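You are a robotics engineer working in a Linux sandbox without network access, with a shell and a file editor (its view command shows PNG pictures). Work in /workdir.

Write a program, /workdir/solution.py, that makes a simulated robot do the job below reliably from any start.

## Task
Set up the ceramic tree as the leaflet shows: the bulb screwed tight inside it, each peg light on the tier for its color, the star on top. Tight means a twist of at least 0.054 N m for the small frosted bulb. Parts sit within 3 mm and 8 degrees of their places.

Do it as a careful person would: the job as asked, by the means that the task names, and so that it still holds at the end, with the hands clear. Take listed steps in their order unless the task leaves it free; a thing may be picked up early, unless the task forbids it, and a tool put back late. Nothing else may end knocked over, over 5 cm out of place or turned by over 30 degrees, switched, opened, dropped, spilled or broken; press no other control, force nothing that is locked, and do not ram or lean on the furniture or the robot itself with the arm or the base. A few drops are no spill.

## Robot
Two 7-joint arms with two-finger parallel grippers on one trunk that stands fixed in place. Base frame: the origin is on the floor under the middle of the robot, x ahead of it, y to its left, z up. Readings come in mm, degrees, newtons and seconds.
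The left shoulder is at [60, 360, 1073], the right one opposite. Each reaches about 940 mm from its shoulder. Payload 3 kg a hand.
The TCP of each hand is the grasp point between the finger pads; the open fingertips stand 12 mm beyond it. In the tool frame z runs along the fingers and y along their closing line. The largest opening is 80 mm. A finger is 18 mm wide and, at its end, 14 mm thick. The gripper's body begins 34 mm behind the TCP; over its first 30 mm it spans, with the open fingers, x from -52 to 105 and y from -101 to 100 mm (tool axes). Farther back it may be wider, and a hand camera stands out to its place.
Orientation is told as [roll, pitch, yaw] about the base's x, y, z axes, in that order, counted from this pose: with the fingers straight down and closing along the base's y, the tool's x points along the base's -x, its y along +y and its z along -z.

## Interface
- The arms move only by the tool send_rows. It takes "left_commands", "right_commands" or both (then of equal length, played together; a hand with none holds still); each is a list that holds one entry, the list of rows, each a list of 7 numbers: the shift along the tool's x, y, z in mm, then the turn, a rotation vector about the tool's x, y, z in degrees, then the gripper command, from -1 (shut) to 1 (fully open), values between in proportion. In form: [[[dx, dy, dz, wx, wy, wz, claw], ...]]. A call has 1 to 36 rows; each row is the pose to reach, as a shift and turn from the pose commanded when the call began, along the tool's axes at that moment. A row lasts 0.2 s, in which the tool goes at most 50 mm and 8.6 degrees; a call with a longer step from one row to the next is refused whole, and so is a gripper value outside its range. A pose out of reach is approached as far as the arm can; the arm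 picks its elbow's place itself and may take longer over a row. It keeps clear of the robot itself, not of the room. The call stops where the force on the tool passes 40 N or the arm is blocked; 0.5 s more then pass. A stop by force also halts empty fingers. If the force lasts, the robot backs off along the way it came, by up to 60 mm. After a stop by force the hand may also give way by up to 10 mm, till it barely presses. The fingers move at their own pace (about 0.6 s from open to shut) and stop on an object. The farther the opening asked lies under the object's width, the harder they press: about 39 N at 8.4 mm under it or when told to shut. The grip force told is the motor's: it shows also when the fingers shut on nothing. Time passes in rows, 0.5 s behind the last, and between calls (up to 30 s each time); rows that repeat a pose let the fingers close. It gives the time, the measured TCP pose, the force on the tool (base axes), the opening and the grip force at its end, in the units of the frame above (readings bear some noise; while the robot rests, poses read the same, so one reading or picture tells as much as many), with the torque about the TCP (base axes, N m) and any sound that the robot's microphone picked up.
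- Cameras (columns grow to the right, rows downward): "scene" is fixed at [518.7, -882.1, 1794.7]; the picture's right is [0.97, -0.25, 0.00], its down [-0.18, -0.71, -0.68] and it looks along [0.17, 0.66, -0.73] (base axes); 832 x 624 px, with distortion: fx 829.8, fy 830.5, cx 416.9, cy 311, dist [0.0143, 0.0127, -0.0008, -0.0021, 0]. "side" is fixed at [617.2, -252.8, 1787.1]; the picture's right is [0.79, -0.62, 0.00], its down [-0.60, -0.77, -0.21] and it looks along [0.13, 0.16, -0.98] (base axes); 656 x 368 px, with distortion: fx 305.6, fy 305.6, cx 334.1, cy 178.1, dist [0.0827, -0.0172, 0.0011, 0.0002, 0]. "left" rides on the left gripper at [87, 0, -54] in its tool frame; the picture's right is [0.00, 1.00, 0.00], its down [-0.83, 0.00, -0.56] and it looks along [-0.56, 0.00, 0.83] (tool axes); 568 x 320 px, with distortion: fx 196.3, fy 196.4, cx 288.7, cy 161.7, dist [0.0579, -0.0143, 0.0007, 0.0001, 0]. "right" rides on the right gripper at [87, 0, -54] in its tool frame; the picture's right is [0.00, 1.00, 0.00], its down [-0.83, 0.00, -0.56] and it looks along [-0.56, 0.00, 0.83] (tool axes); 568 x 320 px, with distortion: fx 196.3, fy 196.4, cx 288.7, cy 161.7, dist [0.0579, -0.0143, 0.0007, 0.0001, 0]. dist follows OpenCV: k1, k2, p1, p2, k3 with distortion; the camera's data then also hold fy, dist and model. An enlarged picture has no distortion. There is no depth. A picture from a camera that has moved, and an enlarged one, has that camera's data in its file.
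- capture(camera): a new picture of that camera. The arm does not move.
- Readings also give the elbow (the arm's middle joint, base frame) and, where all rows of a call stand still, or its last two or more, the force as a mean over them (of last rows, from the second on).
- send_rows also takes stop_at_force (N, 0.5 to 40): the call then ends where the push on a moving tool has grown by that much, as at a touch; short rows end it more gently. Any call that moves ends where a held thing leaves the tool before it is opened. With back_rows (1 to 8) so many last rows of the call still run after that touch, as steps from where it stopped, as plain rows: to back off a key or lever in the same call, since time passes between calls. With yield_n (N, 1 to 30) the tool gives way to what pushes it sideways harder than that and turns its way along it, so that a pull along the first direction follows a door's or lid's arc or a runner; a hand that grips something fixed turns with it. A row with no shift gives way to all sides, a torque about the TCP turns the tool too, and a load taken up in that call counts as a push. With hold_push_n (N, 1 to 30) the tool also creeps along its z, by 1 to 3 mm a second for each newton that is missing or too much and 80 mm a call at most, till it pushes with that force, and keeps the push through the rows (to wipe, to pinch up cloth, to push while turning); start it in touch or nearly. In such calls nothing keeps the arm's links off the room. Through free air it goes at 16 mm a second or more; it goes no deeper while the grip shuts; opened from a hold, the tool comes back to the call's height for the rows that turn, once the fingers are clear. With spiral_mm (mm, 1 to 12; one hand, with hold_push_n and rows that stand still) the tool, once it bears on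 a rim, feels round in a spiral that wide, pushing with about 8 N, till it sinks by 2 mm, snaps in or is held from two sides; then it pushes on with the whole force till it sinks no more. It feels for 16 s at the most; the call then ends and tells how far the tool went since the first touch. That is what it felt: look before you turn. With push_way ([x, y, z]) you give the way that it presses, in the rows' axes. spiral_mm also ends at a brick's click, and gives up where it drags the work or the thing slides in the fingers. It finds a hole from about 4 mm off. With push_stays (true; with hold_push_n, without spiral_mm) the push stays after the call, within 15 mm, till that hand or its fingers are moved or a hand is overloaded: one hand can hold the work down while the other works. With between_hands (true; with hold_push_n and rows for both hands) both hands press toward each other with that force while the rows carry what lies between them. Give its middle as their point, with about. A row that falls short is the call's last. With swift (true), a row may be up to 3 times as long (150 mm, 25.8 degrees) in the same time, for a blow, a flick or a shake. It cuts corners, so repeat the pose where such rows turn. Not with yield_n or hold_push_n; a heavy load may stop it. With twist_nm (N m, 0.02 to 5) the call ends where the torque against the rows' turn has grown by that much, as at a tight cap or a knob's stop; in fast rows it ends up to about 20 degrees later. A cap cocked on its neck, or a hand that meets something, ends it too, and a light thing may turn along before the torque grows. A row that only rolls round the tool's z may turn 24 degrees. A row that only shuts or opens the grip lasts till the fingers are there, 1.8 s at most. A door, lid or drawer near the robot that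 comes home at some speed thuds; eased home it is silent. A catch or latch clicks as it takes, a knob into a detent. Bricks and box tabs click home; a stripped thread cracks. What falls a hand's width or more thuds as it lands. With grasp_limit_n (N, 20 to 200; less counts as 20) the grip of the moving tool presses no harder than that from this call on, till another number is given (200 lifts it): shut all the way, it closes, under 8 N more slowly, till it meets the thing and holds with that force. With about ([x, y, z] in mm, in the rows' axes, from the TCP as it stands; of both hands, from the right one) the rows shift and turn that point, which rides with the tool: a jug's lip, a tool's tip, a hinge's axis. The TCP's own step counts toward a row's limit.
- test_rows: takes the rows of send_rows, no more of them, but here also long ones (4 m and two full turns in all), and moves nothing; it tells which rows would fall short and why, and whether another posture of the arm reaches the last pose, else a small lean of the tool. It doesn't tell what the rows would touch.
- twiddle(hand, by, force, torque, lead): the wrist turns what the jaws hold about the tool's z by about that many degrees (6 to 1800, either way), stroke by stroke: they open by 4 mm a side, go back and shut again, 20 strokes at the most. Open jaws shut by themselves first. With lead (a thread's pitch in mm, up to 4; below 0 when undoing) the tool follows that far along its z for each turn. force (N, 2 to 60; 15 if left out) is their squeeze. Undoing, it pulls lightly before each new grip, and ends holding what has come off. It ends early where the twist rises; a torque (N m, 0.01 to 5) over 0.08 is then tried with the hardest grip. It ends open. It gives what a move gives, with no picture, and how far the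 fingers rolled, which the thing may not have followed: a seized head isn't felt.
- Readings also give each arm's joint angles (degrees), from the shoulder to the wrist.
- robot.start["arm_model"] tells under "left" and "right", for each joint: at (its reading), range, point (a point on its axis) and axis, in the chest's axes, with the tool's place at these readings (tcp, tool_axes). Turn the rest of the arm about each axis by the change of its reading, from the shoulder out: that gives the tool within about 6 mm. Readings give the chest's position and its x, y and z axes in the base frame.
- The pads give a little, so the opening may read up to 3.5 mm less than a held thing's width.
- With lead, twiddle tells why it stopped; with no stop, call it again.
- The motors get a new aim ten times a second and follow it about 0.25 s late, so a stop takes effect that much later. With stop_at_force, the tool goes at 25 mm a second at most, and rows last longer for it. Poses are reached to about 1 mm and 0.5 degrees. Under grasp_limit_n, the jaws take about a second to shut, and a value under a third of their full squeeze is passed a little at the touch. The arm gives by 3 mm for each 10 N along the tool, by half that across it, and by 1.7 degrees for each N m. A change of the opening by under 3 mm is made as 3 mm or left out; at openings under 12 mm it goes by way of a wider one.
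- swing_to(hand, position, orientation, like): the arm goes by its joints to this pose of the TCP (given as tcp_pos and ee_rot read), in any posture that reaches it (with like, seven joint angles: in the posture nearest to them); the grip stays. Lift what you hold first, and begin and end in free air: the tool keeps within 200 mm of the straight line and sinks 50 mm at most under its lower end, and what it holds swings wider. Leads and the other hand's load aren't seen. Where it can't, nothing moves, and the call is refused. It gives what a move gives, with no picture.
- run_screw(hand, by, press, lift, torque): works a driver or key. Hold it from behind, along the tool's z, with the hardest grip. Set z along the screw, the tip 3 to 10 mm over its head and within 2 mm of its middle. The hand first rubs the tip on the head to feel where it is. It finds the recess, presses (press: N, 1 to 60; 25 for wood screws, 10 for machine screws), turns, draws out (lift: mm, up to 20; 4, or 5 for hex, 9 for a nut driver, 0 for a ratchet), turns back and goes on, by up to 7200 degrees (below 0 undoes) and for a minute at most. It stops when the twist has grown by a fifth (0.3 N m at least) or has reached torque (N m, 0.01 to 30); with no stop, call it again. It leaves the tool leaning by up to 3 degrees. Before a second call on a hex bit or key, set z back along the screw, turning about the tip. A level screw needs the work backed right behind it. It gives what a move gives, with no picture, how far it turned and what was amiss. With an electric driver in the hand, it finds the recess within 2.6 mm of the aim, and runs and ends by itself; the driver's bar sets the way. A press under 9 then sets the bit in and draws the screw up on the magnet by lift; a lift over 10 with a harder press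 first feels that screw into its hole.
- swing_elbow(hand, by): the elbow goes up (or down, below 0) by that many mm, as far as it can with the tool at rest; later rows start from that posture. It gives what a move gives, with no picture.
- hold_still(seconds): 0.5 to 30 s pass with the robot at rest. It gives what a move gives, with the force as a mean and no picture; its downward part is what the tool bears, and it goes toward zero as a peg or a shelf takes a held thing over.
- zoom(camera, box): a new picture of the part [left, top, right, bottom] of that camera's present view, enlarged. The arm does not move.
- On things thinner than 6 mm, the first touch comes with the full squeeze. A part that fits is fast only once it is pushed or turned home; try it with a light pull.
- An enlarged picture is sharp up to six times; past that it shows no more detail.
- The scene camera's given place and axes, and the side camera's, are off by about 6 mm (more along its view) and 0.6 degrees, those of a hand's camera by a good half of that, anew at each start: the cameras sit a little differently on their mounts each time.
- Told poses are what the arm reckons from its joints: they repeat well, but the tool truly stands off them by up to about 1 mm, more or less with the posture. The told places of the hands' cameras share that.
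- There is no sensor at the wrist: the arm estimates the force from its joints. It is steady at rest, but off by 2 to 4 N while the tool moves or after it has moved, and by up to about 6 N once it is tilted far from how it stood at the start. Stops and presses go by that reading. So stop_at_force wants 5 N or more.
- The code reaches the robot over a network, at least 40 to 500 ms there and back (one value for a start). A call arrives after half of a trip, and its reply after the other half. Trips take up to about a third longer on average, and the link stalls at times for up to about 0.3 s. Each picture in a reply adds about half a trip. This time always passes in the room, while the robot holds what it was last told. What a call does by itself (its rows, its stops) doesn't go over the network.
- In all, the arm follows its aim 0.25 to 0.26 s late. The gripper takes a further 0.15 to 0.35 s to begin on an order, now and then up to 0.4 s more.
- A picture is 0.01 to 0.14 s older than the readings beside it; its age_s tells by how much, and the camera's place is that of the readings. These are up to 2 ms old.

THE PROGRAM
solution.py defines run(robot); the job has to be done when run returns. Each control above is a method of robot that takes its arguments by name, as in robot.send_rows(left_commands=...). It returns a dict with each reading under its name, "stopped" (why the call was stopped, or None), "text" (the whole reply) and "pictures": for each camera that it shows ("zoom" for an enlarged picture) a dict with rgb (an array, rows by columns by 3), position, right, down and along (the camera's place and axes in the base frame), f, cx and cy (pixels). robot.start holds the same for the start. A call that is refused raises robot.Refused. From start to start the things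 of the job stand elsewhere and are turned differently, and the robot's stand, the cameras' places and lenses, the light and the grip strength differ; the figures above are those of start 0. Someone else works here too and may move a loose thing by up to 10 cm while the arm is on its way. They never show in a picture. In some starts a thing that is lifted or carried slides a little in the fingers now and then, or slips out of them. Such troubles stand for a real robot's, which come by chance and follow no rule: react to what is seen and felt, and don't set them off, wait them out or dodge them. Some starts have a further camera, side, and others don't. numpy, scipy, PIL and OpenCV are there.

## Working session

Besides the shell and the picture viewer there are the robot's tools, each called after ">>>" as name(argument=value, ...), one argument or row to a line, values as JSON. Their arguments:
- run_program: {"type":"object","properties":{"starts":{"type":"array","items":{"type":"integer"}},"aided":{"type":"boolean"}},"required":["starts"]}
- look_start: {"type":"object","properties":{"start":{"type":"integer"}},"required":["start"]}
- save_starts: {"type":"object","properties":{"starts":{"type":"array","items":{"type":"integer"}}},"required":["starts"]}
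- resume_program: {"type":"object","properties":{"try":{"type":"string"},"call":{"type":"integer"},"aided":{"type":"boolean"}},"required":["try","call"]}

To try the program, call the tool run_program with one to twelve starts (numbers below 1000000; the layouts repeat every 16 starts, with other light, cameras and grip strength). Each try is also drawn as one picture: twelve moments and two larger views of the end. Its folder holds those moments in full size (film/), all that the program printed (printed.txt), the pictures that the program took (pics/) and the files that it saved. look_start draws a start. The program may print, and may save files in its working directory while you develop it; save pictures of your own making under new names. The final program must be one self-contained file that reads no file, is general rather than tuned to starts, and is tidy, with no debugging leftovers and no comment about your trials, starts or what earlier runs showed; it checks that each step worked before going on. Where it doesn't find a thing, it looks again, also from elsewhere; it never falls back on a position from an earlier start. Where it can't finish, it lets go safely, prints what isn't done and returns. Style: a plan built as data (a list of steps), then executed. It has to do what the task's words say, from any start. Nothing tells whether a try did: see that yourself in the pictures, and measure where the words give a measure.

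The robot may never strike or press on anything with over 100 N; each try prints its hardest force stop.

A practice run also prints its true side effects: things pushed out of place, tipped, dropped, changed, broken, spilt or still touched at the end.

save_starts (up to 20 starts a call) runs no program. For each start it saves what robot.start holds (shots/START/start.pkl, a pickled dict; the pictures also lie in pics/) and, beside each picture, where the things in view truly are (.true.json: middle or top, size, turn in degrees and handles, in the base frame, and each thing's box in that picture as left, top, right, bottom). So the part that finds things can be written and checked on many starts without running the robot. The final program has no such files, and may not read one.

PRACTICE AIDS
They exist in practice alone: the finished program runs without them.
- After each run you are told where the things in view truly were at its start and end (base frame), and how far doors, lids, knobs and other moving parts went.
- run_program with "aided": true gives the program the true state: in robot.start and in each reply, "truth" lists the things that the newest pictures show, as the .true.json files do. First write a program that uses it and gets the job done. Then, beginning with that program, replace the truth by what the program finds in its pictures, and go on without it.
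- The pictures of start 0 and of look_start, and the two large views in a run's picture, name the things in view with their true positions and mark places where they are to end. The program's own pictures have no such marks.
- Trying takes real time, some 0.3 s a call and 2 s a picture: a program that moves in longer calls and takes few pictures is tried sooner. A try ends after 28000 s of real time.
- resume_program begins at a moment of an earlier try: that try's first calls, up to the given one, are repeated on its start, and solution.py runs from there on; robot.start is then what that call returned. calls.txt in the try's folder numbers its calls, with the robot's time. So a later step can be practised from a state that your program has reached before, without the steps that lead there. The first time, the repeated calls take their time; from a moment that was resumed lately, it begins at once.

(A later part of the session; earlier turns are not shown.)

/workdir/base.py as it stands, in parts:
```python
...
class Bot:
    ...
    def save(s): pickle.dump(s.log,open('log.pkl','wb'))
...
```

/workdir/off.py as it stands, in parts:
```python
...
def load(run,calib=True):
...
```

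```bash
cd /workdir; cat t7.py t13.py | head -150; echo ------; cat p5.py; echo -----; cat ik.py; cat shots/7/pics/000_scene.true.json | head -c 2500
```

```text
from off import *
from scipy.optimize import least_squares
def cmat(c):
    T=np.eye(4);T[:3,:3]=Rotation.from_rotvec(c[3:6],degrees=True).as_matrix();T[:3,3]=c[:3];return T
def tparts(V):
    T={}
    for v in V:
        for t in v.e['truth']: T[(t['name'],tuple(t['centre']))]=t
    out=[]
    for t in T.values():
        n=t['name'];k=[c for c in('red','yellow','blue','stand','star','bulb') if c in n];k=k[0] if k else 'tree'
        p=Part(k,frame([*t['centre'][:2],t['foot_top_z'][0]],yaw=t['yaw']));p.t=t;out.append(p)
    return out
def pnp(W,P):
    use=[p for p in P if p.kind in PEG_COLOURS+('stand',) and p.t['tilt']<2];c=np.zeros(7);base=[v.camera.copy() for v in W]
    for reach in(7,4,2.5,1.5,1.2):
        O=[]
        for i,v in enumerate(W):
            v.camera=base[i]@cmat(c)
            for p in use:
                ig=v.stencil([h for o in P if o is not p and o.kind!='bulb' for h in o.hulls()],2)
                for col,X,n in outline_edges(v,p,ig):
                    k=X[:,2]>772 if p.pose[2,3]>755 else X[:,2]>0;X,n=X[k],n[k]
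                    if len(X):
                        pl,s=trace(v,col,X,n,reach);O.append((i,X,pl@v.camera[:3,:3],s,1/v.scale(X)))
        def res(c):
            Ts=[inv(b@cmat(c)) for b in base]
            return np.concatenate([(np.sum(carry(Ts[i],X)*pl,1)+c[6]*px)*s for i,X,pl,s,px in O]+[c[:3]*.3/3,c[3:6]*.3/.3])
        s=least_squares(res,c,loss='soft_l1',f_scale=reach/4,max_nfev=10);c=s.x
    for v,b in zip(W,base): v.camera=b
    return c,np.median(np.abs(s.fun))
if __name__=='__main__':
    out={}
    for r in RUNS:
        V=load(r,False);P=tparts(V)
        for k in(0,4):
            c,m=pnp(V[k+1:k+4],P);out[r,k]=c;print(r,k,c,round(m,2))
    A=np.array(list(out.values()));print(A.mean(0),A.std(0));pickle.dump(out,open('tmp/pnp.pkl','wb'))
from t7 import *
import off
pn=pickle.load(open('tmp/pnp.pkl','rb'));D=[]
for r in RUNS:
    V=load(r);D.append(([v for v in V if v.e['tag']=='wide'],tparts(V)))
for name,fn in (('plain',lambda c,rgb:c),('max+.3',lambda c,rgb:c*1.3/(rgb.max(2)+.3)),('max+.05',lambda c,rgb:c/(rgb.max(2)+.05)),('mean+.2',lambda c,rgb:c/(rgb.mean(2)+.2))):
    E={c:[] for c in PEG_COLOURS}
    for W,P in D:
        for v in W:
            for c in PEG_COLOURS: v.cache[c]=fn(v.rgb@np.array(CONTRASTS[c],np.float32),v.rgb)
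        for p in P:
            if p.kind in PEG_COLOURS and p.t['tilt']<2:
                q,a=fit_part(W,p,(4,4,4,0,0,0),3,[o for o in P if o.kind!='bulb']);E[p.kind].append(np.r_[place_of(q)-place_of(p.pose),a])
    print(name,*[f'{c} {np.mean(e,0)} {np.std(e,0)[:3]}' for c,e in E.items()],sep='\n   ')
------
HOLES=[(78,38.3,54,5),(58,84,45,4),(39,128,30,3)]
def run(robot):
    b=Bot(robot); h='left'
    b.keep(robot.hold_still(seconds=.5)); b.claw[h]=-.15
    C=lambda n:np.array(b.truth(n)[0]['centre'])
    try:
        t,R=b.pose(h); b.go(h,t+[0,0,60],w=40); b.go(h,[700,200,1040],TR(-60,0)); b.go(h,[700,300,1040],TR(0,0))
        T=C('green'); R=TR(0,0); g=np.r_[T[:2],956]
        b.go(h,g+[0,0,40],R);b.go(h,g+[0,0,8],R);b.go(h,g,R,step=4);weigh(b,h,'open'); b.go(h,w=0,hold=6,grasp_limit_n=200); b.show(h,'shut');tell(b,'green')
        b.go(h,g+[0,0,15],R,step=5); weigh(b,h,'lifted'); tell(b,'green'); b.zoom_at(h,g-[0,0,60],150,'held')
        S=C('stand'); up=np.r_[g[:2],1044]; b.go(h,up,R,step=15); over=np.r_[S[:2],1044]
        b.go(h,over,R,step=20); b.go(h,over,R); weigh(b,h,'over'); tell(b,'green','stand')
        b.go(h,np.r_[S[:2],997],R,step=8); tell(b,'green'); r=b.go(h,np.r_[S[:2],972],R,step=1.5,stop_at_force=8); weigh(b,h,'down'); tell(b,'green','stand')
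        b.go(h,w=36,hold=4); tell(b,'green','stand')
        def hole(tier,k):
            tr=b.truth('green')[0]; r,z,a0,n=HOLES[tier]; a=tr['yaw']+a0+k*360/n
            return np.r_[tr['centre'][:2],tr['foot_top_z'][0]+z]+Rz(a)@[r,0,0],a
        def turn(tier,k,beta):
            a=(beta-hole(tier,k)[1]+180)%360-180; tr=b.truth('green')[0]; g=np.r_[tr['centre'][:2],tr['foot_top_z'][1]]
            b.go(h,g+[0,0,40],TR(-20-a/2,0),w=36); b.go(h,g+[0,0,8]);b.go(h,g,TR(-20-a/2,0),step=4); b.go(h,w=0,hold=6,grasp_limit_n=20)
            b.go(h,g,TR(-20+a/2,0),turn=5); b.show(h,'turned %d'%a); b.go(h,w=36,hold=4); b.go(h,g+[0,0,45]); tell(b,'green','stand')
        for k,(pg,az) in enumerate([([679,-16,750],30),([725,-120,761],15)]):
            h='left'; turn(0,k,215); b.go(h,[620,380,1060],TR(0,0))
            h='right'; R=TR(az,30); pg=np.array(pg,float); g=pg+[0,0,25]
            b.go(h,g-R[:,2]*60+[0,0,100],R,w=30); b.go(h,g+[0,0,45],R); b.zoom_at(h,pg+[0,0,20],60,'pre'); b.go(h,g+[0,0,8],R); b.go(h,g,R,step=4); b.zoom_at(h,pg+[0,0,20],50,'at')
            b.go(h,w=0,hold=7,grasp_limit_n=20); b.show(h,'shut'); t0,_=b.pose(h); b.go(h,g+[0,0,20],R,step=5);b.go(h,g+[0,0,100],R); tell(b,'red'); b.zoom_at(h,b.pose(h)[0]-[0,0,5],50,'inhand')
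            H,a=hole(0,k); R2=TR(a+180,30); off=Rz(a+180-az)@(t0-pg); p=H+off
            b.go(h,p+[0,0,30]+Rz(a)@[30,0,0],R2); b.go(h,p+[0,0,15],R2);b.go(h,p+[0,0,5],R2);b.zoom_at(h,H+[0,0,15],55,'hover'); weigh(b,h,'hover')
            for dz in (-3,-6,-9,-11,-13):
                b.go(h,p+[0,0,dz],R2,step=1,stop_at_force=5); b.show(h,dz); tell(b,'green'); print([t for t in b.truth('red') if np.linalg.norm(np.array(t['centre'])-H)<40])
                if b.last['stopped']: break
            b.zoom_at(h,H+[0,0,15],55,'in')
            b.go(h,w=26,hold=4); t,R=b.pose(h); b.go(h,t-R[:,2]*15+Rz(a)@[30,0,0]); b.zoom_at(h,H+[0,0,15],55,'free'); print(H,[t for t in b.truth('red') if np.linalg.norm(np.array(t['centre'])-H)<40])
            b.go(h,[600,-150,950],TR(0,20))
    finally: b.save()
-----
from base import *
s=pickle.load(open('shots/0/start.pkl','rb'))
m=s['arm_model']['left'];P=np.array(m['point'])
print([np.linalg.norm(P[3]-P[1]),np.linalg.norm(P[5]-P[3]),np.linalg.norm(np.array(m['tcp'])[:2]-P[5][:2]),P[5][2]-m['tcp'][2]])
{"time_s": 0.0, "things": [{"name": "white tree stand", "centre": [862.0, 97.0, 774.0], "size": [132.0, 132.0, 48.0], "yaw": -39.0, "tilt": 0, "foot_top_z": [750.0, 798.0], "box": [498, 275, 576, 343]}, {"name": "green ceramic tree", "centre": [782.0, 361.0, 857.0], "size": [172.0, 166.0, 197.0], "yaw": -46.0, "tilt": 0, "foot_top_z": [759.0, 956.0], "box": [376, 128, 475, 245]}, {"name": "red peg light", "centre": [590.0, 137.0, 769.0], "size": [12.0, 12.0, 39.0], "yaw": -94.0, "tilt": 0, "foot_top_z": [750.0, 789.0], "box": [374, 341, 382, 354]}, {"name": "red peg light", "centre": [627.0, -213.0, 769.0], "size": [12.0, 12.0, 39.0], "yaw": -98.0, "tilt": 0, "foot_top_z": [750.0, 789.0], "box": [503, 537, 513, 549]}, {"name": "red peg light", "centre":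 [679.0, -16.0, 769.0], "size": [12.0, 12.0, 39.0], "yaw": 18.0, "tilt": 0, "foot_top_z": [750.0, 789.0], "box": [469, 399, 477, 411]}, {"name": "red peg light", "centre": [725.0, -120.0, 780.0], "size": [12.0, 12.0, 39.0], "yaw": 180.0, "tilt": 0, "foot_top_z": [761.0, 800.0], "box": [531, 443, 541, 455]}, {"name": "red peg light", "centre": [793.0, -253.0, 769.0], "size": [12.0, 12.0, 39.0], "yaw": -158.0, "tilt": 0, "foot_top_z": [750.0, 789.0], "box": [624, 510, 634, 521]}, {"name": "yellow peg light", "centre": [618.0, -159.0, 769.0], "size": [12.0, 12.0, 39.0], "yaw": 0.0, "tilt": 0, "foot_top_z": [750.0, 789.0], "box": [478, 504, 487, 515]}, {"name": "yellow peg light", "centre": [775.0, -120.0, 780.0], "size": [12.0, 12.0, 39.0], "yaw": 180.0, "tilt": 0, "foot_top_z": [761.0, 800.0], "box": [561, 429, 571, 440]}, {"name": "yellow peg light", "centre": [632.0, 145.0, 769.0], "size": [12.0, 12.0, 39.0], "yaw": 14.0, "tilt": 0, "foot_top_z": [750.0, 789.0], "box": [396, 327, 403, 341]}, {"name": "yellow peg light", "centre": [725.0, -170.0, 780.0], "size": [12.0, 12.0, 39.0], "yaw": -180.0, "tilt": 0, "foot_top_z": [761.0, 800.0], "box": [550, 475, 560, 486]}, {"name": "blue peg light", "centre": [584.0, -203.0, 769.0], "size": [12.0, 12.0, 39.0], "yaw": 71.0, "tilt": 0, "foot_top_z": [750.0, 789.0], "box": [471, 545, 481, 556]}, {"name": "blue peg light", "centre": [562.0, 107.0, 769.0], "size": [12.0, 12.0, 39.0], "yaw": 24.0, "tilt": 0, "foot_top_z": [750.0, 789.0], "box": [365, 363, 373, 376]}, {"name": "blue peg light", "centre": [775.0, -170.0, 780.0], "size": [12.0, 12.0, 39.0], "yaw": -180.0, "tilt": 0, "foot_top_z": [761.0, 800.0], "box": [580, 459, 591, 471]}, {"name": "gold tree star", "centr
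```

View /workdir/start0/pics/000_scene.png

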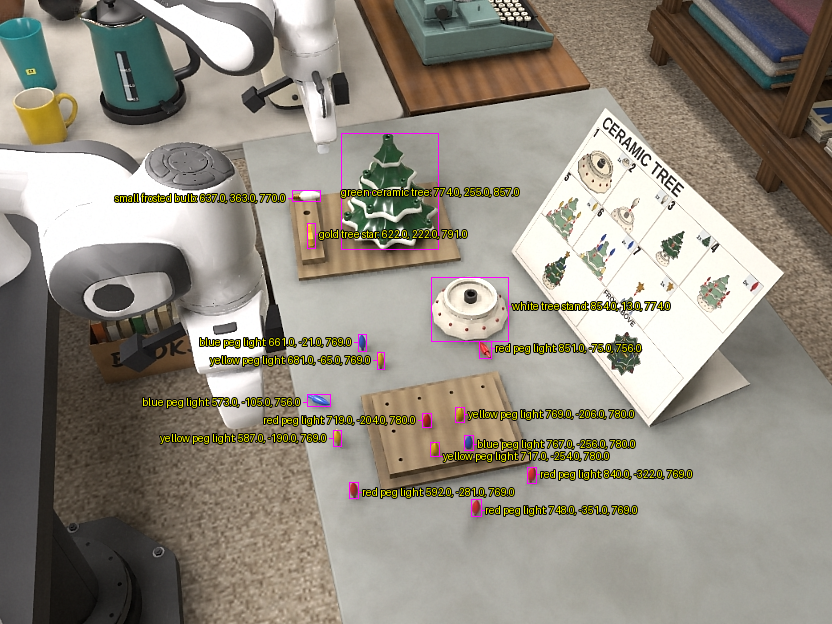

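```bash
cd /workdir; cat > lay.py <<'E'
import json,glob,numpy as np
def things(s):
    T={}
    for f in glob.glob(f'shots/{s}/pics/*.true.json'):
        for t in json.load(open(f))['things']: T[(t['name'],tuple(t['centre']))]=t
    return list(T.values())
def kind(n):
    k=[c for c in('red','yellow','blue','stand','star','bulb') if c in n];return k[0] if k else 'tree'
if __name__=='__main__':
  for s in range(16):
    T=things(s);o=[]
    for t in T:
        k=kind(t['name']);c=t['centre']
        if k in('stand','tree','star','bulb') or t['tilt']>5: o.append(f"{k}({c[0]:.0f},{c[1]:.0f},{c[2]:.0f} y{t['yaw']:.0f}"+(f" t{t['tilt']}" if t['tilt'] else '')+')')
    print(s,len(T),*o)
E
python lay.py; cat > tmp/plot.py <<'E'
import sys;sys.path.insert(0,'.')
from lay import *
from PIL import Image,ImageDraw
W=420;im=Image.new('RGB',(W*4,260*4),'white');d=ImageDraw.Draw(im)
for s in range(16):
    ox,oy=s%4*W,s//4*260
    P=lambda x,y:(ox+W/2-(y-30)*.44,oy+250-(x-480)*.48)
    d.text((ox+4,oy+4),str(s),fill='black');d.rectangle([ox,oy,ox+W,oy+260],outline='grey')
    d.line([P(540,480),P(540,-440)],fill='grey')
    for sy,c in((360,'orange'),(-360,'cyan')):
        pts=[P(60+770*np.cos(a),sy+770*np.sin(a)) for a in np.linspace(-1.1,1.1,60) if abs(sy+770*np.sin(a)-30)<470 and 770*np.cos(a)>440];d.line(pts,fill=c)
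    for t in things(s):
        k=kind(t['name']);x,y=P(*t['centre'][:2]);r={'stand':66,'tree':86,'star':14,'bulb':16}.get(k,7)*.46
        col={'stand':'grey','tree':'green','star':'purple','bulb':'black','yellow':'gold'}.get(k,k)
        d.ellipse([x-r,y-r,x+r,y+r],fill=col if t['tilt']<5 else None,outline=col)
        if t['foot_top_z'][0]>758 and k in('red','yellow','blue'): d.rectangle([x-7,y-7,x+7,y+7],outline='brown')
im.save('tmp/lay.png')
E
python tmp/plot.py
```

```text
0 16 stand(854,13,774 y37) tree(774,255,857 y-95) red(851,-75,756 y-147 t95) blue(573,-105,756 y-122 t93) star(622,222,791 y-95) bulb(637,363,770 y170 t90)
1 16 stand(822,-43,774 y-84) tree(735,166,857 y4) star(601,177,791 y-92) bulb(612,344,762 y52 t100)
2 16 stand(873,47,774 y-17) tree(745,286,857 y-78) yellow(663,-55,756 y6 t93) star(627,239,791 y-84) bulb(569,188,761 y-118 t90)
3 16 stand(848,74,774 y-133) tree(782,289,857 y-102) star(619,281,791 y-89) bulb(616,197,761 y-66 t90)
4 16 stand(859,-18,774 y38) tree(750,213,857 y-96) star(597,183,791 y-96) bulb(559,317,761 y-135 t90)
5 16 stand(820,117,774 y165) tree(781,361,857 y3) star(668,319,791 y-86) bulb(769,240,761 y45 t90)
6 16 stand(849,17,774 y-70) tree(778,242,857 y-87) star(631,190,791 y-87) bulb(571,323,761 y-174 t90)
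7 16 stand(862,97,774 y-39) tree(782,361,857 y-46) star(627,320,791 y-99) bulb(707,73,761 y98 t90)
8 16 stand(856,-1,774 y4) tree(775,211,857 y-96) star(622,181,791 y-96) bulb(649,127,770 y15 t90)
9 16 stand(865,-87,774 y-93) tree(781,161,857 y84) red(758,-204,756 y-13 t87) star(664,131,791 y-97) bulb(685,346,761 y-108 t90)
10 16 stand(842,88,774 y-177) tree(758,373,857 y-69) star(680,259,791 y-68) bulb(590,360,762 y-164 t98)
11 16 stand(858,59,774 y-91) tree(772,293,857 y-84) star(628,233,791 y-84) bulb(703,96,761 y-50 t90)
12 16 stand(829,50,774 y-72) tree(751,293,857 y-112) star(619,298,791 y-110) bulb(593,427,761 y162 t90)
13 16 stand(856,62,774 y0) tree(748,315,857 y-162) star(608,278,791 y-93) bulb(703,171,761 y-174 t90)
14 16 stand(854,28,774 y90) tree(738,301,857 y11) star(600,223,791 y-91) bulb(592,97,761 y-114 t90)
15 16 stand(863,14,774 y144) tree(763,254,857 y-83) red(640,-78,756 y-152 t95) star(621,193,791 y-83) bulb(567,237,761 y156 t90)
```

View /workdir/tmp/lay.png

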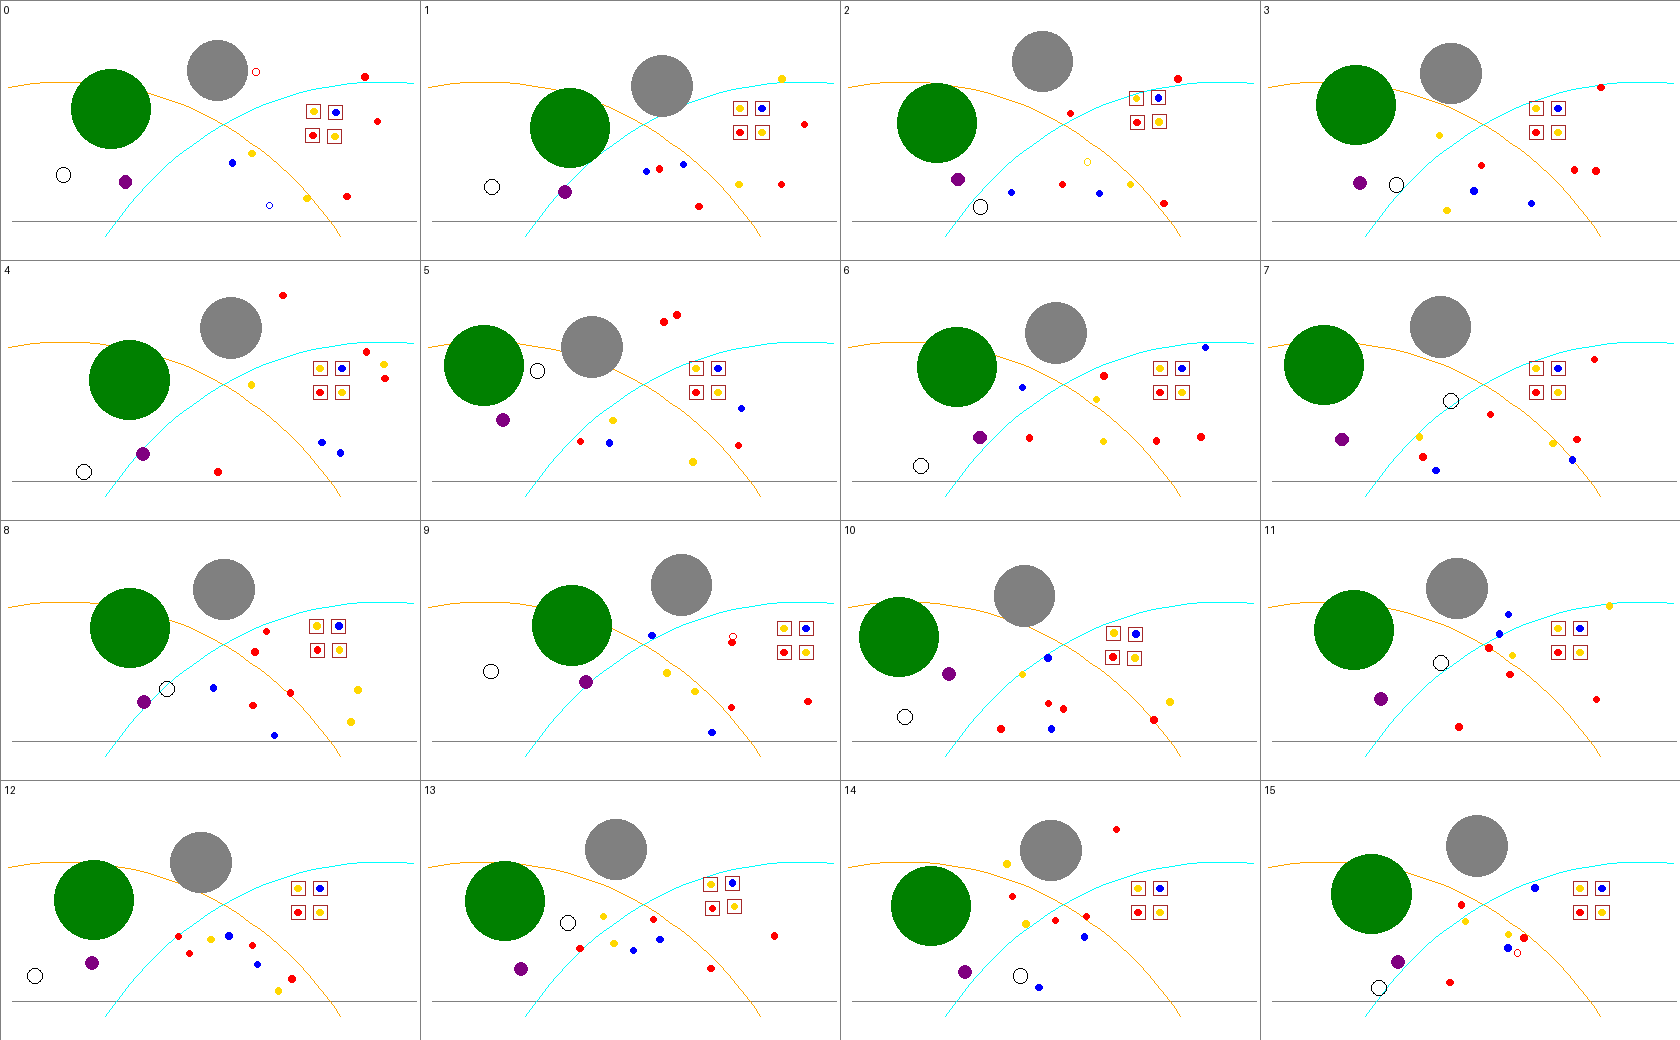

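```bash
cd /workdir; cat p4.py | head -40; for r in 008 009 010; do echo == $r; grep -v truth runs/${r}_start7/printed.txt | cut -c1-330 | head -24; done; python -c "
import pickle,numpy as np,scipy
print(scipy.__version__,np.__version__)
s=pickle.load(open('shots/0/start.pkl','rb'));print(s['arm_model']['left']['point'][:3],s['arm_model']['left']['range'],{k:(v if k!='rgb' else v.shape) for k,v in s['pictures']['left'].items()})
for i in range(16):
  s=pickle.load(open(f'shots/{i}/start.pkl','rb'));print(s['left_tcp_pos'],s['right_tcp_pos'],s['left_ee_rot'],s['right_ee_rot'],s['left_width'])
"
```

```text
def run(robot):
    b=Bot(robot); h='left'
    b.keep(robot.hold_still(seconds=.5))
    def rel(): 
        return int((b.truth('bulb')[0]['yaw']-b.truth('stand')[0]['yaw']+180)%360-180)
    def series(tag,by,n,**k):
        T=[];A=[]
        for i in range(n):
            r=robot.send_rows(left_commands=[[[0,0,0,0,0,by*j/2,b.claw[h]] for j in (1,2)]],**k); b.last=r
            T.append(r[h+'_ft_torque'][2]);A.append(rel())
        print(tag,'mean %.3f sd %.3f'%(np.mean(T),np.std(T)),'rel',A[0],A[-1],'stand',b.truth('stand')[0]['yaw'],'Fz',r[h+'_contact_force'][2], list(zip(A,T)) if 'ramp' in tag else '')
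    b.claw[h]=-.15
    b.go(h,None,TR(-60,0),w=34);b.go(h,None,TR(20,0),w=34);b.go(h,None,TR(70,0),w=34); c=np.array(b.truth('bulb')[0]['centre']); b.go(h,c+[0,0,7],TR(70,0))
    series('free +',4,20); series('free -',-4,20)
    b.go(h,w=0,hold=6,grasp_limit_n=20)
    series('thread +',10,20); b.go(h,w=34,hold=3);b.go(h,None,TR(-30,0));b.go(h,None,TR(70,0)); b.go(h,w=0,hold=6)
    series('ramp +',4,30); series('slip20 +',4,20)
    series('ramp -',-4,20); series('again +',4,24)
    b.go(h,w=34,hold=3);b.go(h,None,TR(-30,0));b.go(h,None,TR(70,0)); b.go(h,w=0,hold=6,grasp_limit_n=200)
    series('slip34 +',4,20); series('slip34 push5',4,20,hold_push_n=5)
== 008
free rolls
10 {'twist_nm': 0.02} -> stopped in row 3 (left hand): the torque grew by the amount asked; the comm | T,F,yaw 0.05 (0.04, 0.7, 39.1) (104.0, -156.0, 811.0)
10 {'twist_nm': 0.04} -> - | T,F,yaw 0.05 (0.04, -0.1, 29.5) (104.0, -156.0, 811.0)
4 {} -> - | T,F,yaw 0.1 (0.08, -0.4, 25.5) (104.0, -156.0, 811.0)
gripped (-0.03, -0.2, 25.5) (104.0, -156.0, 811.0)
12 {'twist_nm': 0.03} -> stopped in row 2 (left hand): the torque grew by the amount asked; the comm | T,F,yaw -0.08 (-0.09, -0.1, 25.3) (104.0, -156.0, 811.0)
4 {} -> - | T,F,yaw -0.1 (-0.09, 0.4, 21.1) (104.0, -156.0, 811.0)
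gripped (-0.08, 0.5, 21.1) (104.0, -156.0, 811.0)
12 {'twist_nm': 0.05} -> stopped in row 3 (left hand): the torque grew by the amount asked; the comm | T,F,yaw -0.06 (-0.07, 0.4, 21.0) (104.0, -157.0, 811.0)
4 {} -> - | T,F,yaw -0.13 (-0.13, 1.0, 16.9) (104.0, -157.0, 811.0)
gripped (-0.13, 1.1, 16.9) (104.0, -157.0, 811.0)
12 {'twist_nm': 0.07} -> stopped in row 3 (left hand): the torque grew by the amount asked; the comm | T,F,yaw -0.06 (-0.06, 0.9, 16.7) (103.0, -157.0, 811.0)
4 {} -> - | T,F,yaw 0.08 (0.08, -1.0, 12.6) (104.0, -157.0, 811.0)
gripped (0.08, -0.9, 12.6) (104.0, -157.0, 811.0)
12 {'twist_nm': 0.09} -> stopped in row 3 (left hand): the torque grew by the amount asked; the comm | T,F,yaw 0.04 (0.05, -0.9, 12.3) (103.0, -157.0, 811.0)
4 {} -> - | T,F,yaw 0.11 (0.11, -0.4, 8.2) (103.0, -157.0, 811.0)
gripped (0.0, -0.3, 8.2) (103.0, -157.0, 811.0)
12 {'twist_nm': 0.12} -> stopped in row 4 (left hand): the torque grew by the amount asked; the comm | T,F,yaw 0.03 (0.02, -0.6, 7.0) (103.0, -157.0, 811.0)
4 {} -> - | T,F,yaw 0.09 (0.09, 0.7, 3.2) (103.0, -157.0, 811.0)
gripped (0.08, 0.7, 3.2) (103.0, -157.0, 811.0)
12 {'twist_nm': 0.15} -> stopped in row 5 (left hand): the torque grew by the amount asked; the comm | T,F,yaw 0.11 (0.1, 0.6, 1.4) (103.0, -157.0, 811.0)
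4 {} -> - | T,F,yaw -0.05 (-0.05, 0.0, -2.7) (103.0, -157.0, 811.0)
gripped (-0.01, -0.2, -2.7) (103.0, -157.0, 811.0)
12 {'hold_push_n': 5} -> - | T,F,yaw 0.09 (0.05, 5.5, -14.4) (102.0, -158.0, 811.0)
== 009
STOP the twist at the wrist rose to the torque asked for
   | fingers rolled: 252.0 ; strokes: 4 ; stopped: the twist at the wrist rose to the torque asked for
(-142.0, -51.0, 811.0)
undo test
-4 {} -> - | T,F,yaw -0.07 1.4 3.9 0.1 (-142.0, -51.0, 811.0) []
-8 {'twist_nm': 0.05} -> stopped in row 3  | T,F,yaw -0.11 1.6 4.2 18.7 (-142.0, -51.0, 811.0) []
-4 {} -> - | T,F,yaw 0.06 0.5 8.3 0.1 (-142.0, -51.0, 811.0) []
-8 {'twist_nm': 0.07} -> stopped in row 4  | T,F,yaw 0.0 1.1 8.9 20.1 (-141.0, -51.0, 811.0) []
-4 {} -> - | T,F,yaw -0.06 1.3 12.5 0.1 (-141.0, -51.0, 811.0) []
-8 {'twist_nm': 0.09} -> stopped in row 3  | T,F,yaw -0.04 0.9 13.3 20.1 (-140.0, -51.0, 811.0) []
-4 {} -> - | T,F,yaw -0.06 1.3 17.4 0.0 (-140.0, -51.0, 811.0) []
-8 {'twist_nm': 0.12} -> stopped in row 7  | T,F,yaw -0.16 0.4 20.3 17.1 (-137.0, -51.0, 811.0) []
-4 {} -> - | T,F,yaw 0.02 0.4 24.1 0.1 (-137.0, -51.0, 811.0) []
-8 {'twist_nm': 0.15} -> stopped in row 15 | T,F,yaw -0.24 0.2 31.1 19.2 (-130.0, -51.0, 811.0) []
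tighten again
4 {} -> - | T,F,yaw -0.07 0.7 27.1 0.0 (-131.0, -51.0, 811.0) []
36 {'twist_nm': 0.12} -> stopped in row 3  | T,F,yaw 0.04 -0.2 24.9 17.4 (-133.0, -51.0, 811.0) []
10 {} -> - | T,F,yaw 0.19 -1.5 15.0 17.4 (-143.0, -51.0, 811.0) []
10 {} -> - | T,F,yaw 0.15 0.6 5.1 17.0 (-151.0, -51.0, 811.0) []
undo test
-4 {} -> - | T,F,yaw -0.01 0.0 8.7 0.1 (-151.0, -51.0, 811.0) []
-8 {'twist_nm': 0.05} -> stopped in row 2  | T,F,yaw -0.11 -0.1 9.2 19.7 (-151.0, -51.0, 811.0) []
-4 {} -> - | T,F,yaw -0.05 -0.2 13.1 0.0 (-151.0, -51.0, 811.0) []
-8 {'twist_nm': 0.07} -> stopped in row 4  | T,F,yaw 0.14 -1.1 14.0 19.7 (-150.0, -51.0, 811.0) []
== 010
free + mean -0.028 sd 0.074 rel -179 -179 stand -42.0 Fz 0.4 
free - mean -0.037 sd 0.079 rel -179 -179 stand -42.0 Fz -0.1 
thread + mean -0.037 sd 0.062 rel 172 50 stand -111.0 Fz 0.6 
ramp + mean -0.007 sd 0.044 rel 46 1 stand 179.0 Fz 1.3 [(46, 0.03), (42, -0.01), (38, 0.0), (34, -0.11), (30, 0.01), (26, -0.04), (22, 0.08), (18, 0.02), (14, -0.02), (10, 0.02), (10, 0.0), (9, 0.04), (9, -0.06), (8, -0.07), (8, 0.01), (7, -0.02), (7, 0.02), (5, -0.03), (5, -0.06), (4, -0.04), (3, -0.01), (3, 0.12), (2, 0.02), 
slip20 + mean 0.004 sd 0.069 rel 0 -6 stand 106.0 Fz 0.6 
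ramp - mean 0.000 sd 0.056 rel -6 31 stand 148.0 Fz 0.9 [(-6, -0.08), (-6, -0.03), (-3, -0.02), (-3, -0.06), (-2, 0.11), (-1, 0.02), (0, -0.01), (2, 0.1), (3, -0.02), (4, -0.03), (6, -0.04), (6, -0.02), (7, 0.02), (9, 0.0), (13, 0.09), (17, -0.02), (21, 0.0), (25, -0.1), (28, 0.07), (31, 0.03)]
again + mean 0.001 sd 0.068 rel 28 -2 stand 86.0 Fz -0.4 
slip34 + mean 0.029 sd 0.047 rel -6 -44 stand 47.0 Fz -0.4 
slip34 push5 mean 0.078 sd 0.148 rel -48 -100 stand 45.0 Fz 5.7 
1.16.1 2.3.5
[[60.0, 360.0, 0.0], [60.0, 360.0, 0.0], [135.5, 350.7, 306.7]] [[-164.0, 164.0], [-99.0, 99.0], [-164.0, 164.0], [6.0, 174.0], [-164.0, 164.0], [-33.0, 179.0], [-209.0, 119.0]] {'position': array([ 569.4,  240. , 1061.3]), 'right': array([-1.2e-03,  1.0e+00, -4.0e-04]), 'down': array([0.8266, 0.0012, 0.5629]), 'along': array([ 5.629e-01,  3.000e-04, -8.266e-01]), 'f': 196.3, 'cx': 288.7, 'cy': 161.7, 'fy': 196.4, 'dist': array([ 0.0579, -0.0143,  0.0007,  0.0001,  0.    ]), 'model': 'radial', 'age_s': 0.044, 'rgb': (320, 568, 3)}
[656.4, 238.5, 1007.4] [482.0, -294.8, 1080.3] [0.0, 0.0, 0.0] [0.0, 0.0, 0.0] 80.0
[648.2, 208.8, 1052.4] [560.9, -255.8, 1019.2] [0.0, 0.0, -0.1] [0.1, 0.0, -0.1] 80.2
[564.8, 326.5, 998.0] [580.3, -145.7, 1011.1] [0.0, 0.0, 0.0] [0.0, 0.0, 0.0] 80.0
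[543.5, 260.1, 1083.8] [603.6, -317.7, 1078.6] [0.0, 0.1, 0.0] [0.0, 0.0, 0.0] 80.0
[545.4, 95.2, 1027.3] [585.7, -324.8, 1036.2] [0.0, -0.1, -0.1] [0.0, 0.0, 0.0] 80.0
[483.7, 307.3, 1097.1] [564.9, -136.3, 1003.0] [0.0, 0.0, 0.0] [0.0, 0.0, 0.0] 80.0
[642.4, 229.4, 1044.2] [624.0, -290.8, 1091.7] [0.0, 0.0, 0.0] [0.0, 0.0, -0.1] 80.1
[610.7, 334.2, 1090.2] [478.7, -215.0, 1019.0] [0.0, 0.0, 0.0] [0.0, 0.0, 0.0] 80.1
[569.3, 155.7, 1101.6] [487.1, -242.8, 1025.8] [0.0, 0.0, -0.1] [0.0, 0.0, -0.1] 80.0
[615.6, 128.5, 1055.3] [477.0, -252.7, 1017.5] [0.0, 0.0, -0.1] [0.0, 0.0, 0.0] 80.0
[500.0, 319.2, 1033.3] [532.7, -184.6, 1094.2] [0.0, 0.0, 0.0] [0.0, 0.0, -0.1] 80.0
[487.0, 236.5, 1044.9] [525.1, -270.6, 1059.7] [0.0, 0.0, -0.1] [0.0, -0.1, -0.1] 79.9
[512.2, 286.2, 1000.3] [519.5, -194.3, 1007.0] [0.1, 0.1, -0.2] [0.0, 0.0, 0.0] 80.0
[493.9, 279.9, 1048.5] [639.3, -275.7, 1079.5] [0.0, 0.1, -0.1] [0.0, 0.0, 0.0] 80.0
[510.8, 253.4, 1036.5] [641.8, -246.7, 1084.4] [0.0, 0.0, 0.0] [0.0, 0.0, 0.0] 79.9
[557.0, 290.7, 1060.6] [554.1, -267.4, 1073.3] [0.0, 0.0, -0.1] [0.0, 0.0, 0.0] 80.0
```

```bash
cd /workdir; grep -v truth runs/011_start7/printed.txt | cut -c1-420 | head -40; ls runs/011_start7 runs/013_start0 runs/013_start0/pics | head -50; tail -30 runs/011_start7/calls.txt | cut -c1-200; grep -v truth runs/012_start7/printed.txt | cut -c1-260 | head -30
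```

```text
open left 167.1 [782.1, 361.1, 955.6] [0.0, -0.1, 0.0] F [0.0, -1.3, 0.0] T [0.27, -0.16, -0.06] w 40.0 0.0 q [-0.6, 37.4, 0.7, 81.3, -0.5, 61.2, 0.1]
shut left 169.5 [782.2, 361.3, 955.5] [0.0, -0.1, 0.0] F [-0.1, -0.4, 0.1] T [0.29, -0.16, -0.07] w 17.8 33.8 q [-0.6, 37.4, 0.7, 81.3, -0.5, 61.2, 0.1]
lifted left 172.5 [781.4, 360.8, 971.1] [0.0, -0.1, 0.0] F [0.5, -1.5, -4.9] T [0.17, -0.13, -0.11] w 17.8 33.4 q [-0.6, 36.3, 0.7, 80.7, -0.4, 62.9, 0.1]
Traceback (most recent call last):
  File "solution.py", line 84, in run
    b.go(h,g+[0,0,15],R,step=5); weigh(b,h,'lifted'); tell(b,'green'); b.zoom_at(h,g-[0,0,60],150,'held')
                                                                       ~~~~~~~~~^^^^^^^^^^^^^^^^^^^^^^^^^
  File "solution.py", line 59, in zoom_at
    p=s.campic(cam); u,v=proj(p,X)[0]; H,W=p['rgb'].shape[:2]
  File "solution.py", line 53, in campic
    p=dict(s.full[cam])
           ~~~~~~^^^^^
KeyError: 'left'
runs/011_start7:
calls.txt
film
film.png
log.pkl
printed.txt
solution.py

runs/013_start0:
calls.txt
film
film.png
log.pkl
pics
printed.txt
solution.py

runs/013_start0/pics:
000_left.json
000_left.png
000_right.json
000_right.png
000_scene.json
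000_scene.png
000_side.json
000_side.png
007_zoom.json
007_zoom.png
008_zoom.json
008_zoom.png
010_zoom.json
010_zoom.png
013_zoom.json
013_zoom.png
016_zoom.json
016_zoom.png
017_zoom.json
017_zoom.png
020_zoom.json
020_zoom.png
022_zoom.json
022_zoom.png
31 48.1 s send_rows
32 48.2 s zoom
33 49.8 s hold_still
34 52.4 s send_rows
35 54.0 s hold_still
36 54.1 s zoom
37 56.3 s send_rows
38 57.3 s send_rows
39 57.4 s zoom
40 59.9 s send_rows
41 62.2 s send_rows
42 64.2 s send_rows
43 65.1 s send_rows
44 67.1 s send_rows
45 96.2 s twiddle
46 96.3 s zoom
47 125.8 s twiddle
48 125.9 s zoom
49 154.6 s twiddle
50 155.7 s hold_still
51 157.2 s send_rows
52 159.8 s send_rows
53 162.1 s send_rows
54 163.3 s send_rows
55 164.3 s send_rows
56 165.5 s send_rows
57 167.1 s hold_still
58 169.5 s send_rows
59 170.9 s send_rows
60 172.5 s hold_still
open left 167.1 [782.1, 361.1, 955.6] [0.0, -0.1, 0.0] F [0.0, -1.3, 0.0] T [0.27, -0.16, -0.06] w 40.0 0.0 q [-0.6, 37.4, 0.7, 81.3, -0.5, 61.2, 0.1]
shut left 169.5 [782.2, 361.3, 955.5] [0.0, -0.1, 0.0] F [-0.1, -0.4, 0.1] T [0.29, -0.16, -0.07] w 17.8 33.8 q [-0.6, 37.4, 0.7, 81.3, -0.5, 61.2, 0.1]
lifted left 172.5 [781.4, 360.8, 971.1] [0.0, -0.1, 0.0] F [0.5, -1.5, -4.9] T [0.17, -0.13, -0.11] w 17.8 33.4 q [-0.6, 36.3, 0.7, 80.7, -0.4, 62.9, 0.1]
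over left 179.9 [791.2, 124.4, 1043.7] [0.1, 0.0, 0.0] F [0.5, 0.3, -5.5] T [0.04, -0.03, 0.04] w 17.8 34.3 q [15.9, 47.4, 3.8, 51.2, -2.9, 81.6, 18.9]
STOP stopped in row 16 (left hand): the force on the tool changed by as much as was asked; the commanded pose now lies on the row's line, as far along as the tool got
down left 187.1 [791.4, 124.4, 980.8] [0.1, 0.0, 0.0] F [-0.4, 0.7, -3.2] T [0.14, -0.29, 0.02] w 17.8 33.6 q [15.7, 47.8, 3.7, 59.7, -3.0, 72.6, 19.0]
turned -153 left 202.8 [791.1, 123.7, 981.3] [0.0, 0.0, -96.4] F [2.0, -1.4, 1.9] T [0.36, 0.03, 0.0] w 16.5 21.5 q [7.3, 49.1, 18.3, 59.4, -14.4, 73.5, -72.7]
shut right 217.7 [678.7, -16.5, 774.6] [0.1, -29.9, 29.9] F [-0.1, 1.2, 1.4] T [0.0, 0.01, 0.03] w 11.7 17.8 q [26.4, 48.2, 1.0, 106.4, -11.2, -4.6, 8.4]
hover right 226.0 [764.4, 49.8, 861.1] [0.0, -30.6, 70.1] F [-6.0, -2.2, 12.5] T [0.24, -0.01, 0.14] w 11.7 18.7 q [2.1, 61.9, 36.7, 74.0, -14.8, 30.7, -42.7]
STOP stopped in row 4 (right hand): the force on the tool changed by as much as was asked; the commanded pose now lies on the row's line, as far along as the tool got
-3 right 227.5 [764.5, 49.7, 861.1] [0.1, -30.3, 70.2] F [-2.2, -2.1, 1.1] T [0.21, 0.02, 0.15] w 11.7 18.3 q [2.3, 61.8, 36.6, 73.9, -14.8, 31.1, -42.6]
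[{'name': 'red peg light', 'centre': [764.0, 50.0, 856.0], 'size': [12.0, 12.0, 39.0], 'yaw': 58.0, 'tilt': 0, 'foot_top_z': [836.0, 876.0]}]
[764.32242882  50.70397558 822.3       ] [{'name': 'red peg light', 'centre': [765.0, 50.0, 830.0], 'size': [12.0, 12.0, 39.0], 'yaw': 58.0, 'tilt': 0, 'foot_top_z': [811.0, 850.0]}]
turned -107 left 245.6 [790.5, 125.5, 981.2] [0.2, 0.0, -73.4] F [-0.7, -0.6, 1.5] T [0.08, -0.03, 0.03] w 16.5 21.1 q [5.6, 49.0, 20.9, 60.2, -16.5, 73.2, -48.9]
shut right 258.9 [725.5, -119.5, 789.2] [-0.1, -28.9, 15.2] F [-1.0, -0.3, 6.5] T [-0.23, 0.57, -0.1] w 11.4 19.7 q [20.1, 46.0, -3.0, 106.5, -21.6, -1.3, 25.1]
hover right 267.2 [772.5, 50.1, 861.3] [-0.2, -30.3, 75.2] F [-4.9, -6.3, 7.8] T [0.23, -0.18, 0.06] w 11.4 20.2 q [-1.3, 67.6, 44.6, 68.2, -23.9, 37.1, -44.6]
STOP stopped in row 4 (right hand): the force on the tool changed by as much as was asked; the commanded pose now lies on the row's line, as far along as the tool got
-3 right 268.7 [772.3, 50.4, 861.4] [-0.3, -30.4, 75.2] F [-2.6, -3.5, -0.2] T [0.2, -0.26, -0.06] w 11.4 20.4 q [-1.3, 67.5, 44.6, 68.5, -23.8, 36.8, -44.5]
[{'name': 'red peg light', 'centre': [772.0, 51.0, 853.0], 'size': [12.0, 12.0, 39.0], 'yaw': -120.0, 'tilt': 2, 'foot_top_z': [833.0, 873.0]}]
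[771.81211448  50.65778555 822.3       ] [{'name': 'red peg light', 'centre': [773.0, 44.0, 835.0], 'size': [12.0, 12.0, 39.0], 'yaw': -134.0, 'tilt': 23, 'foot_top_z': [814.0, 857.0]}]
```

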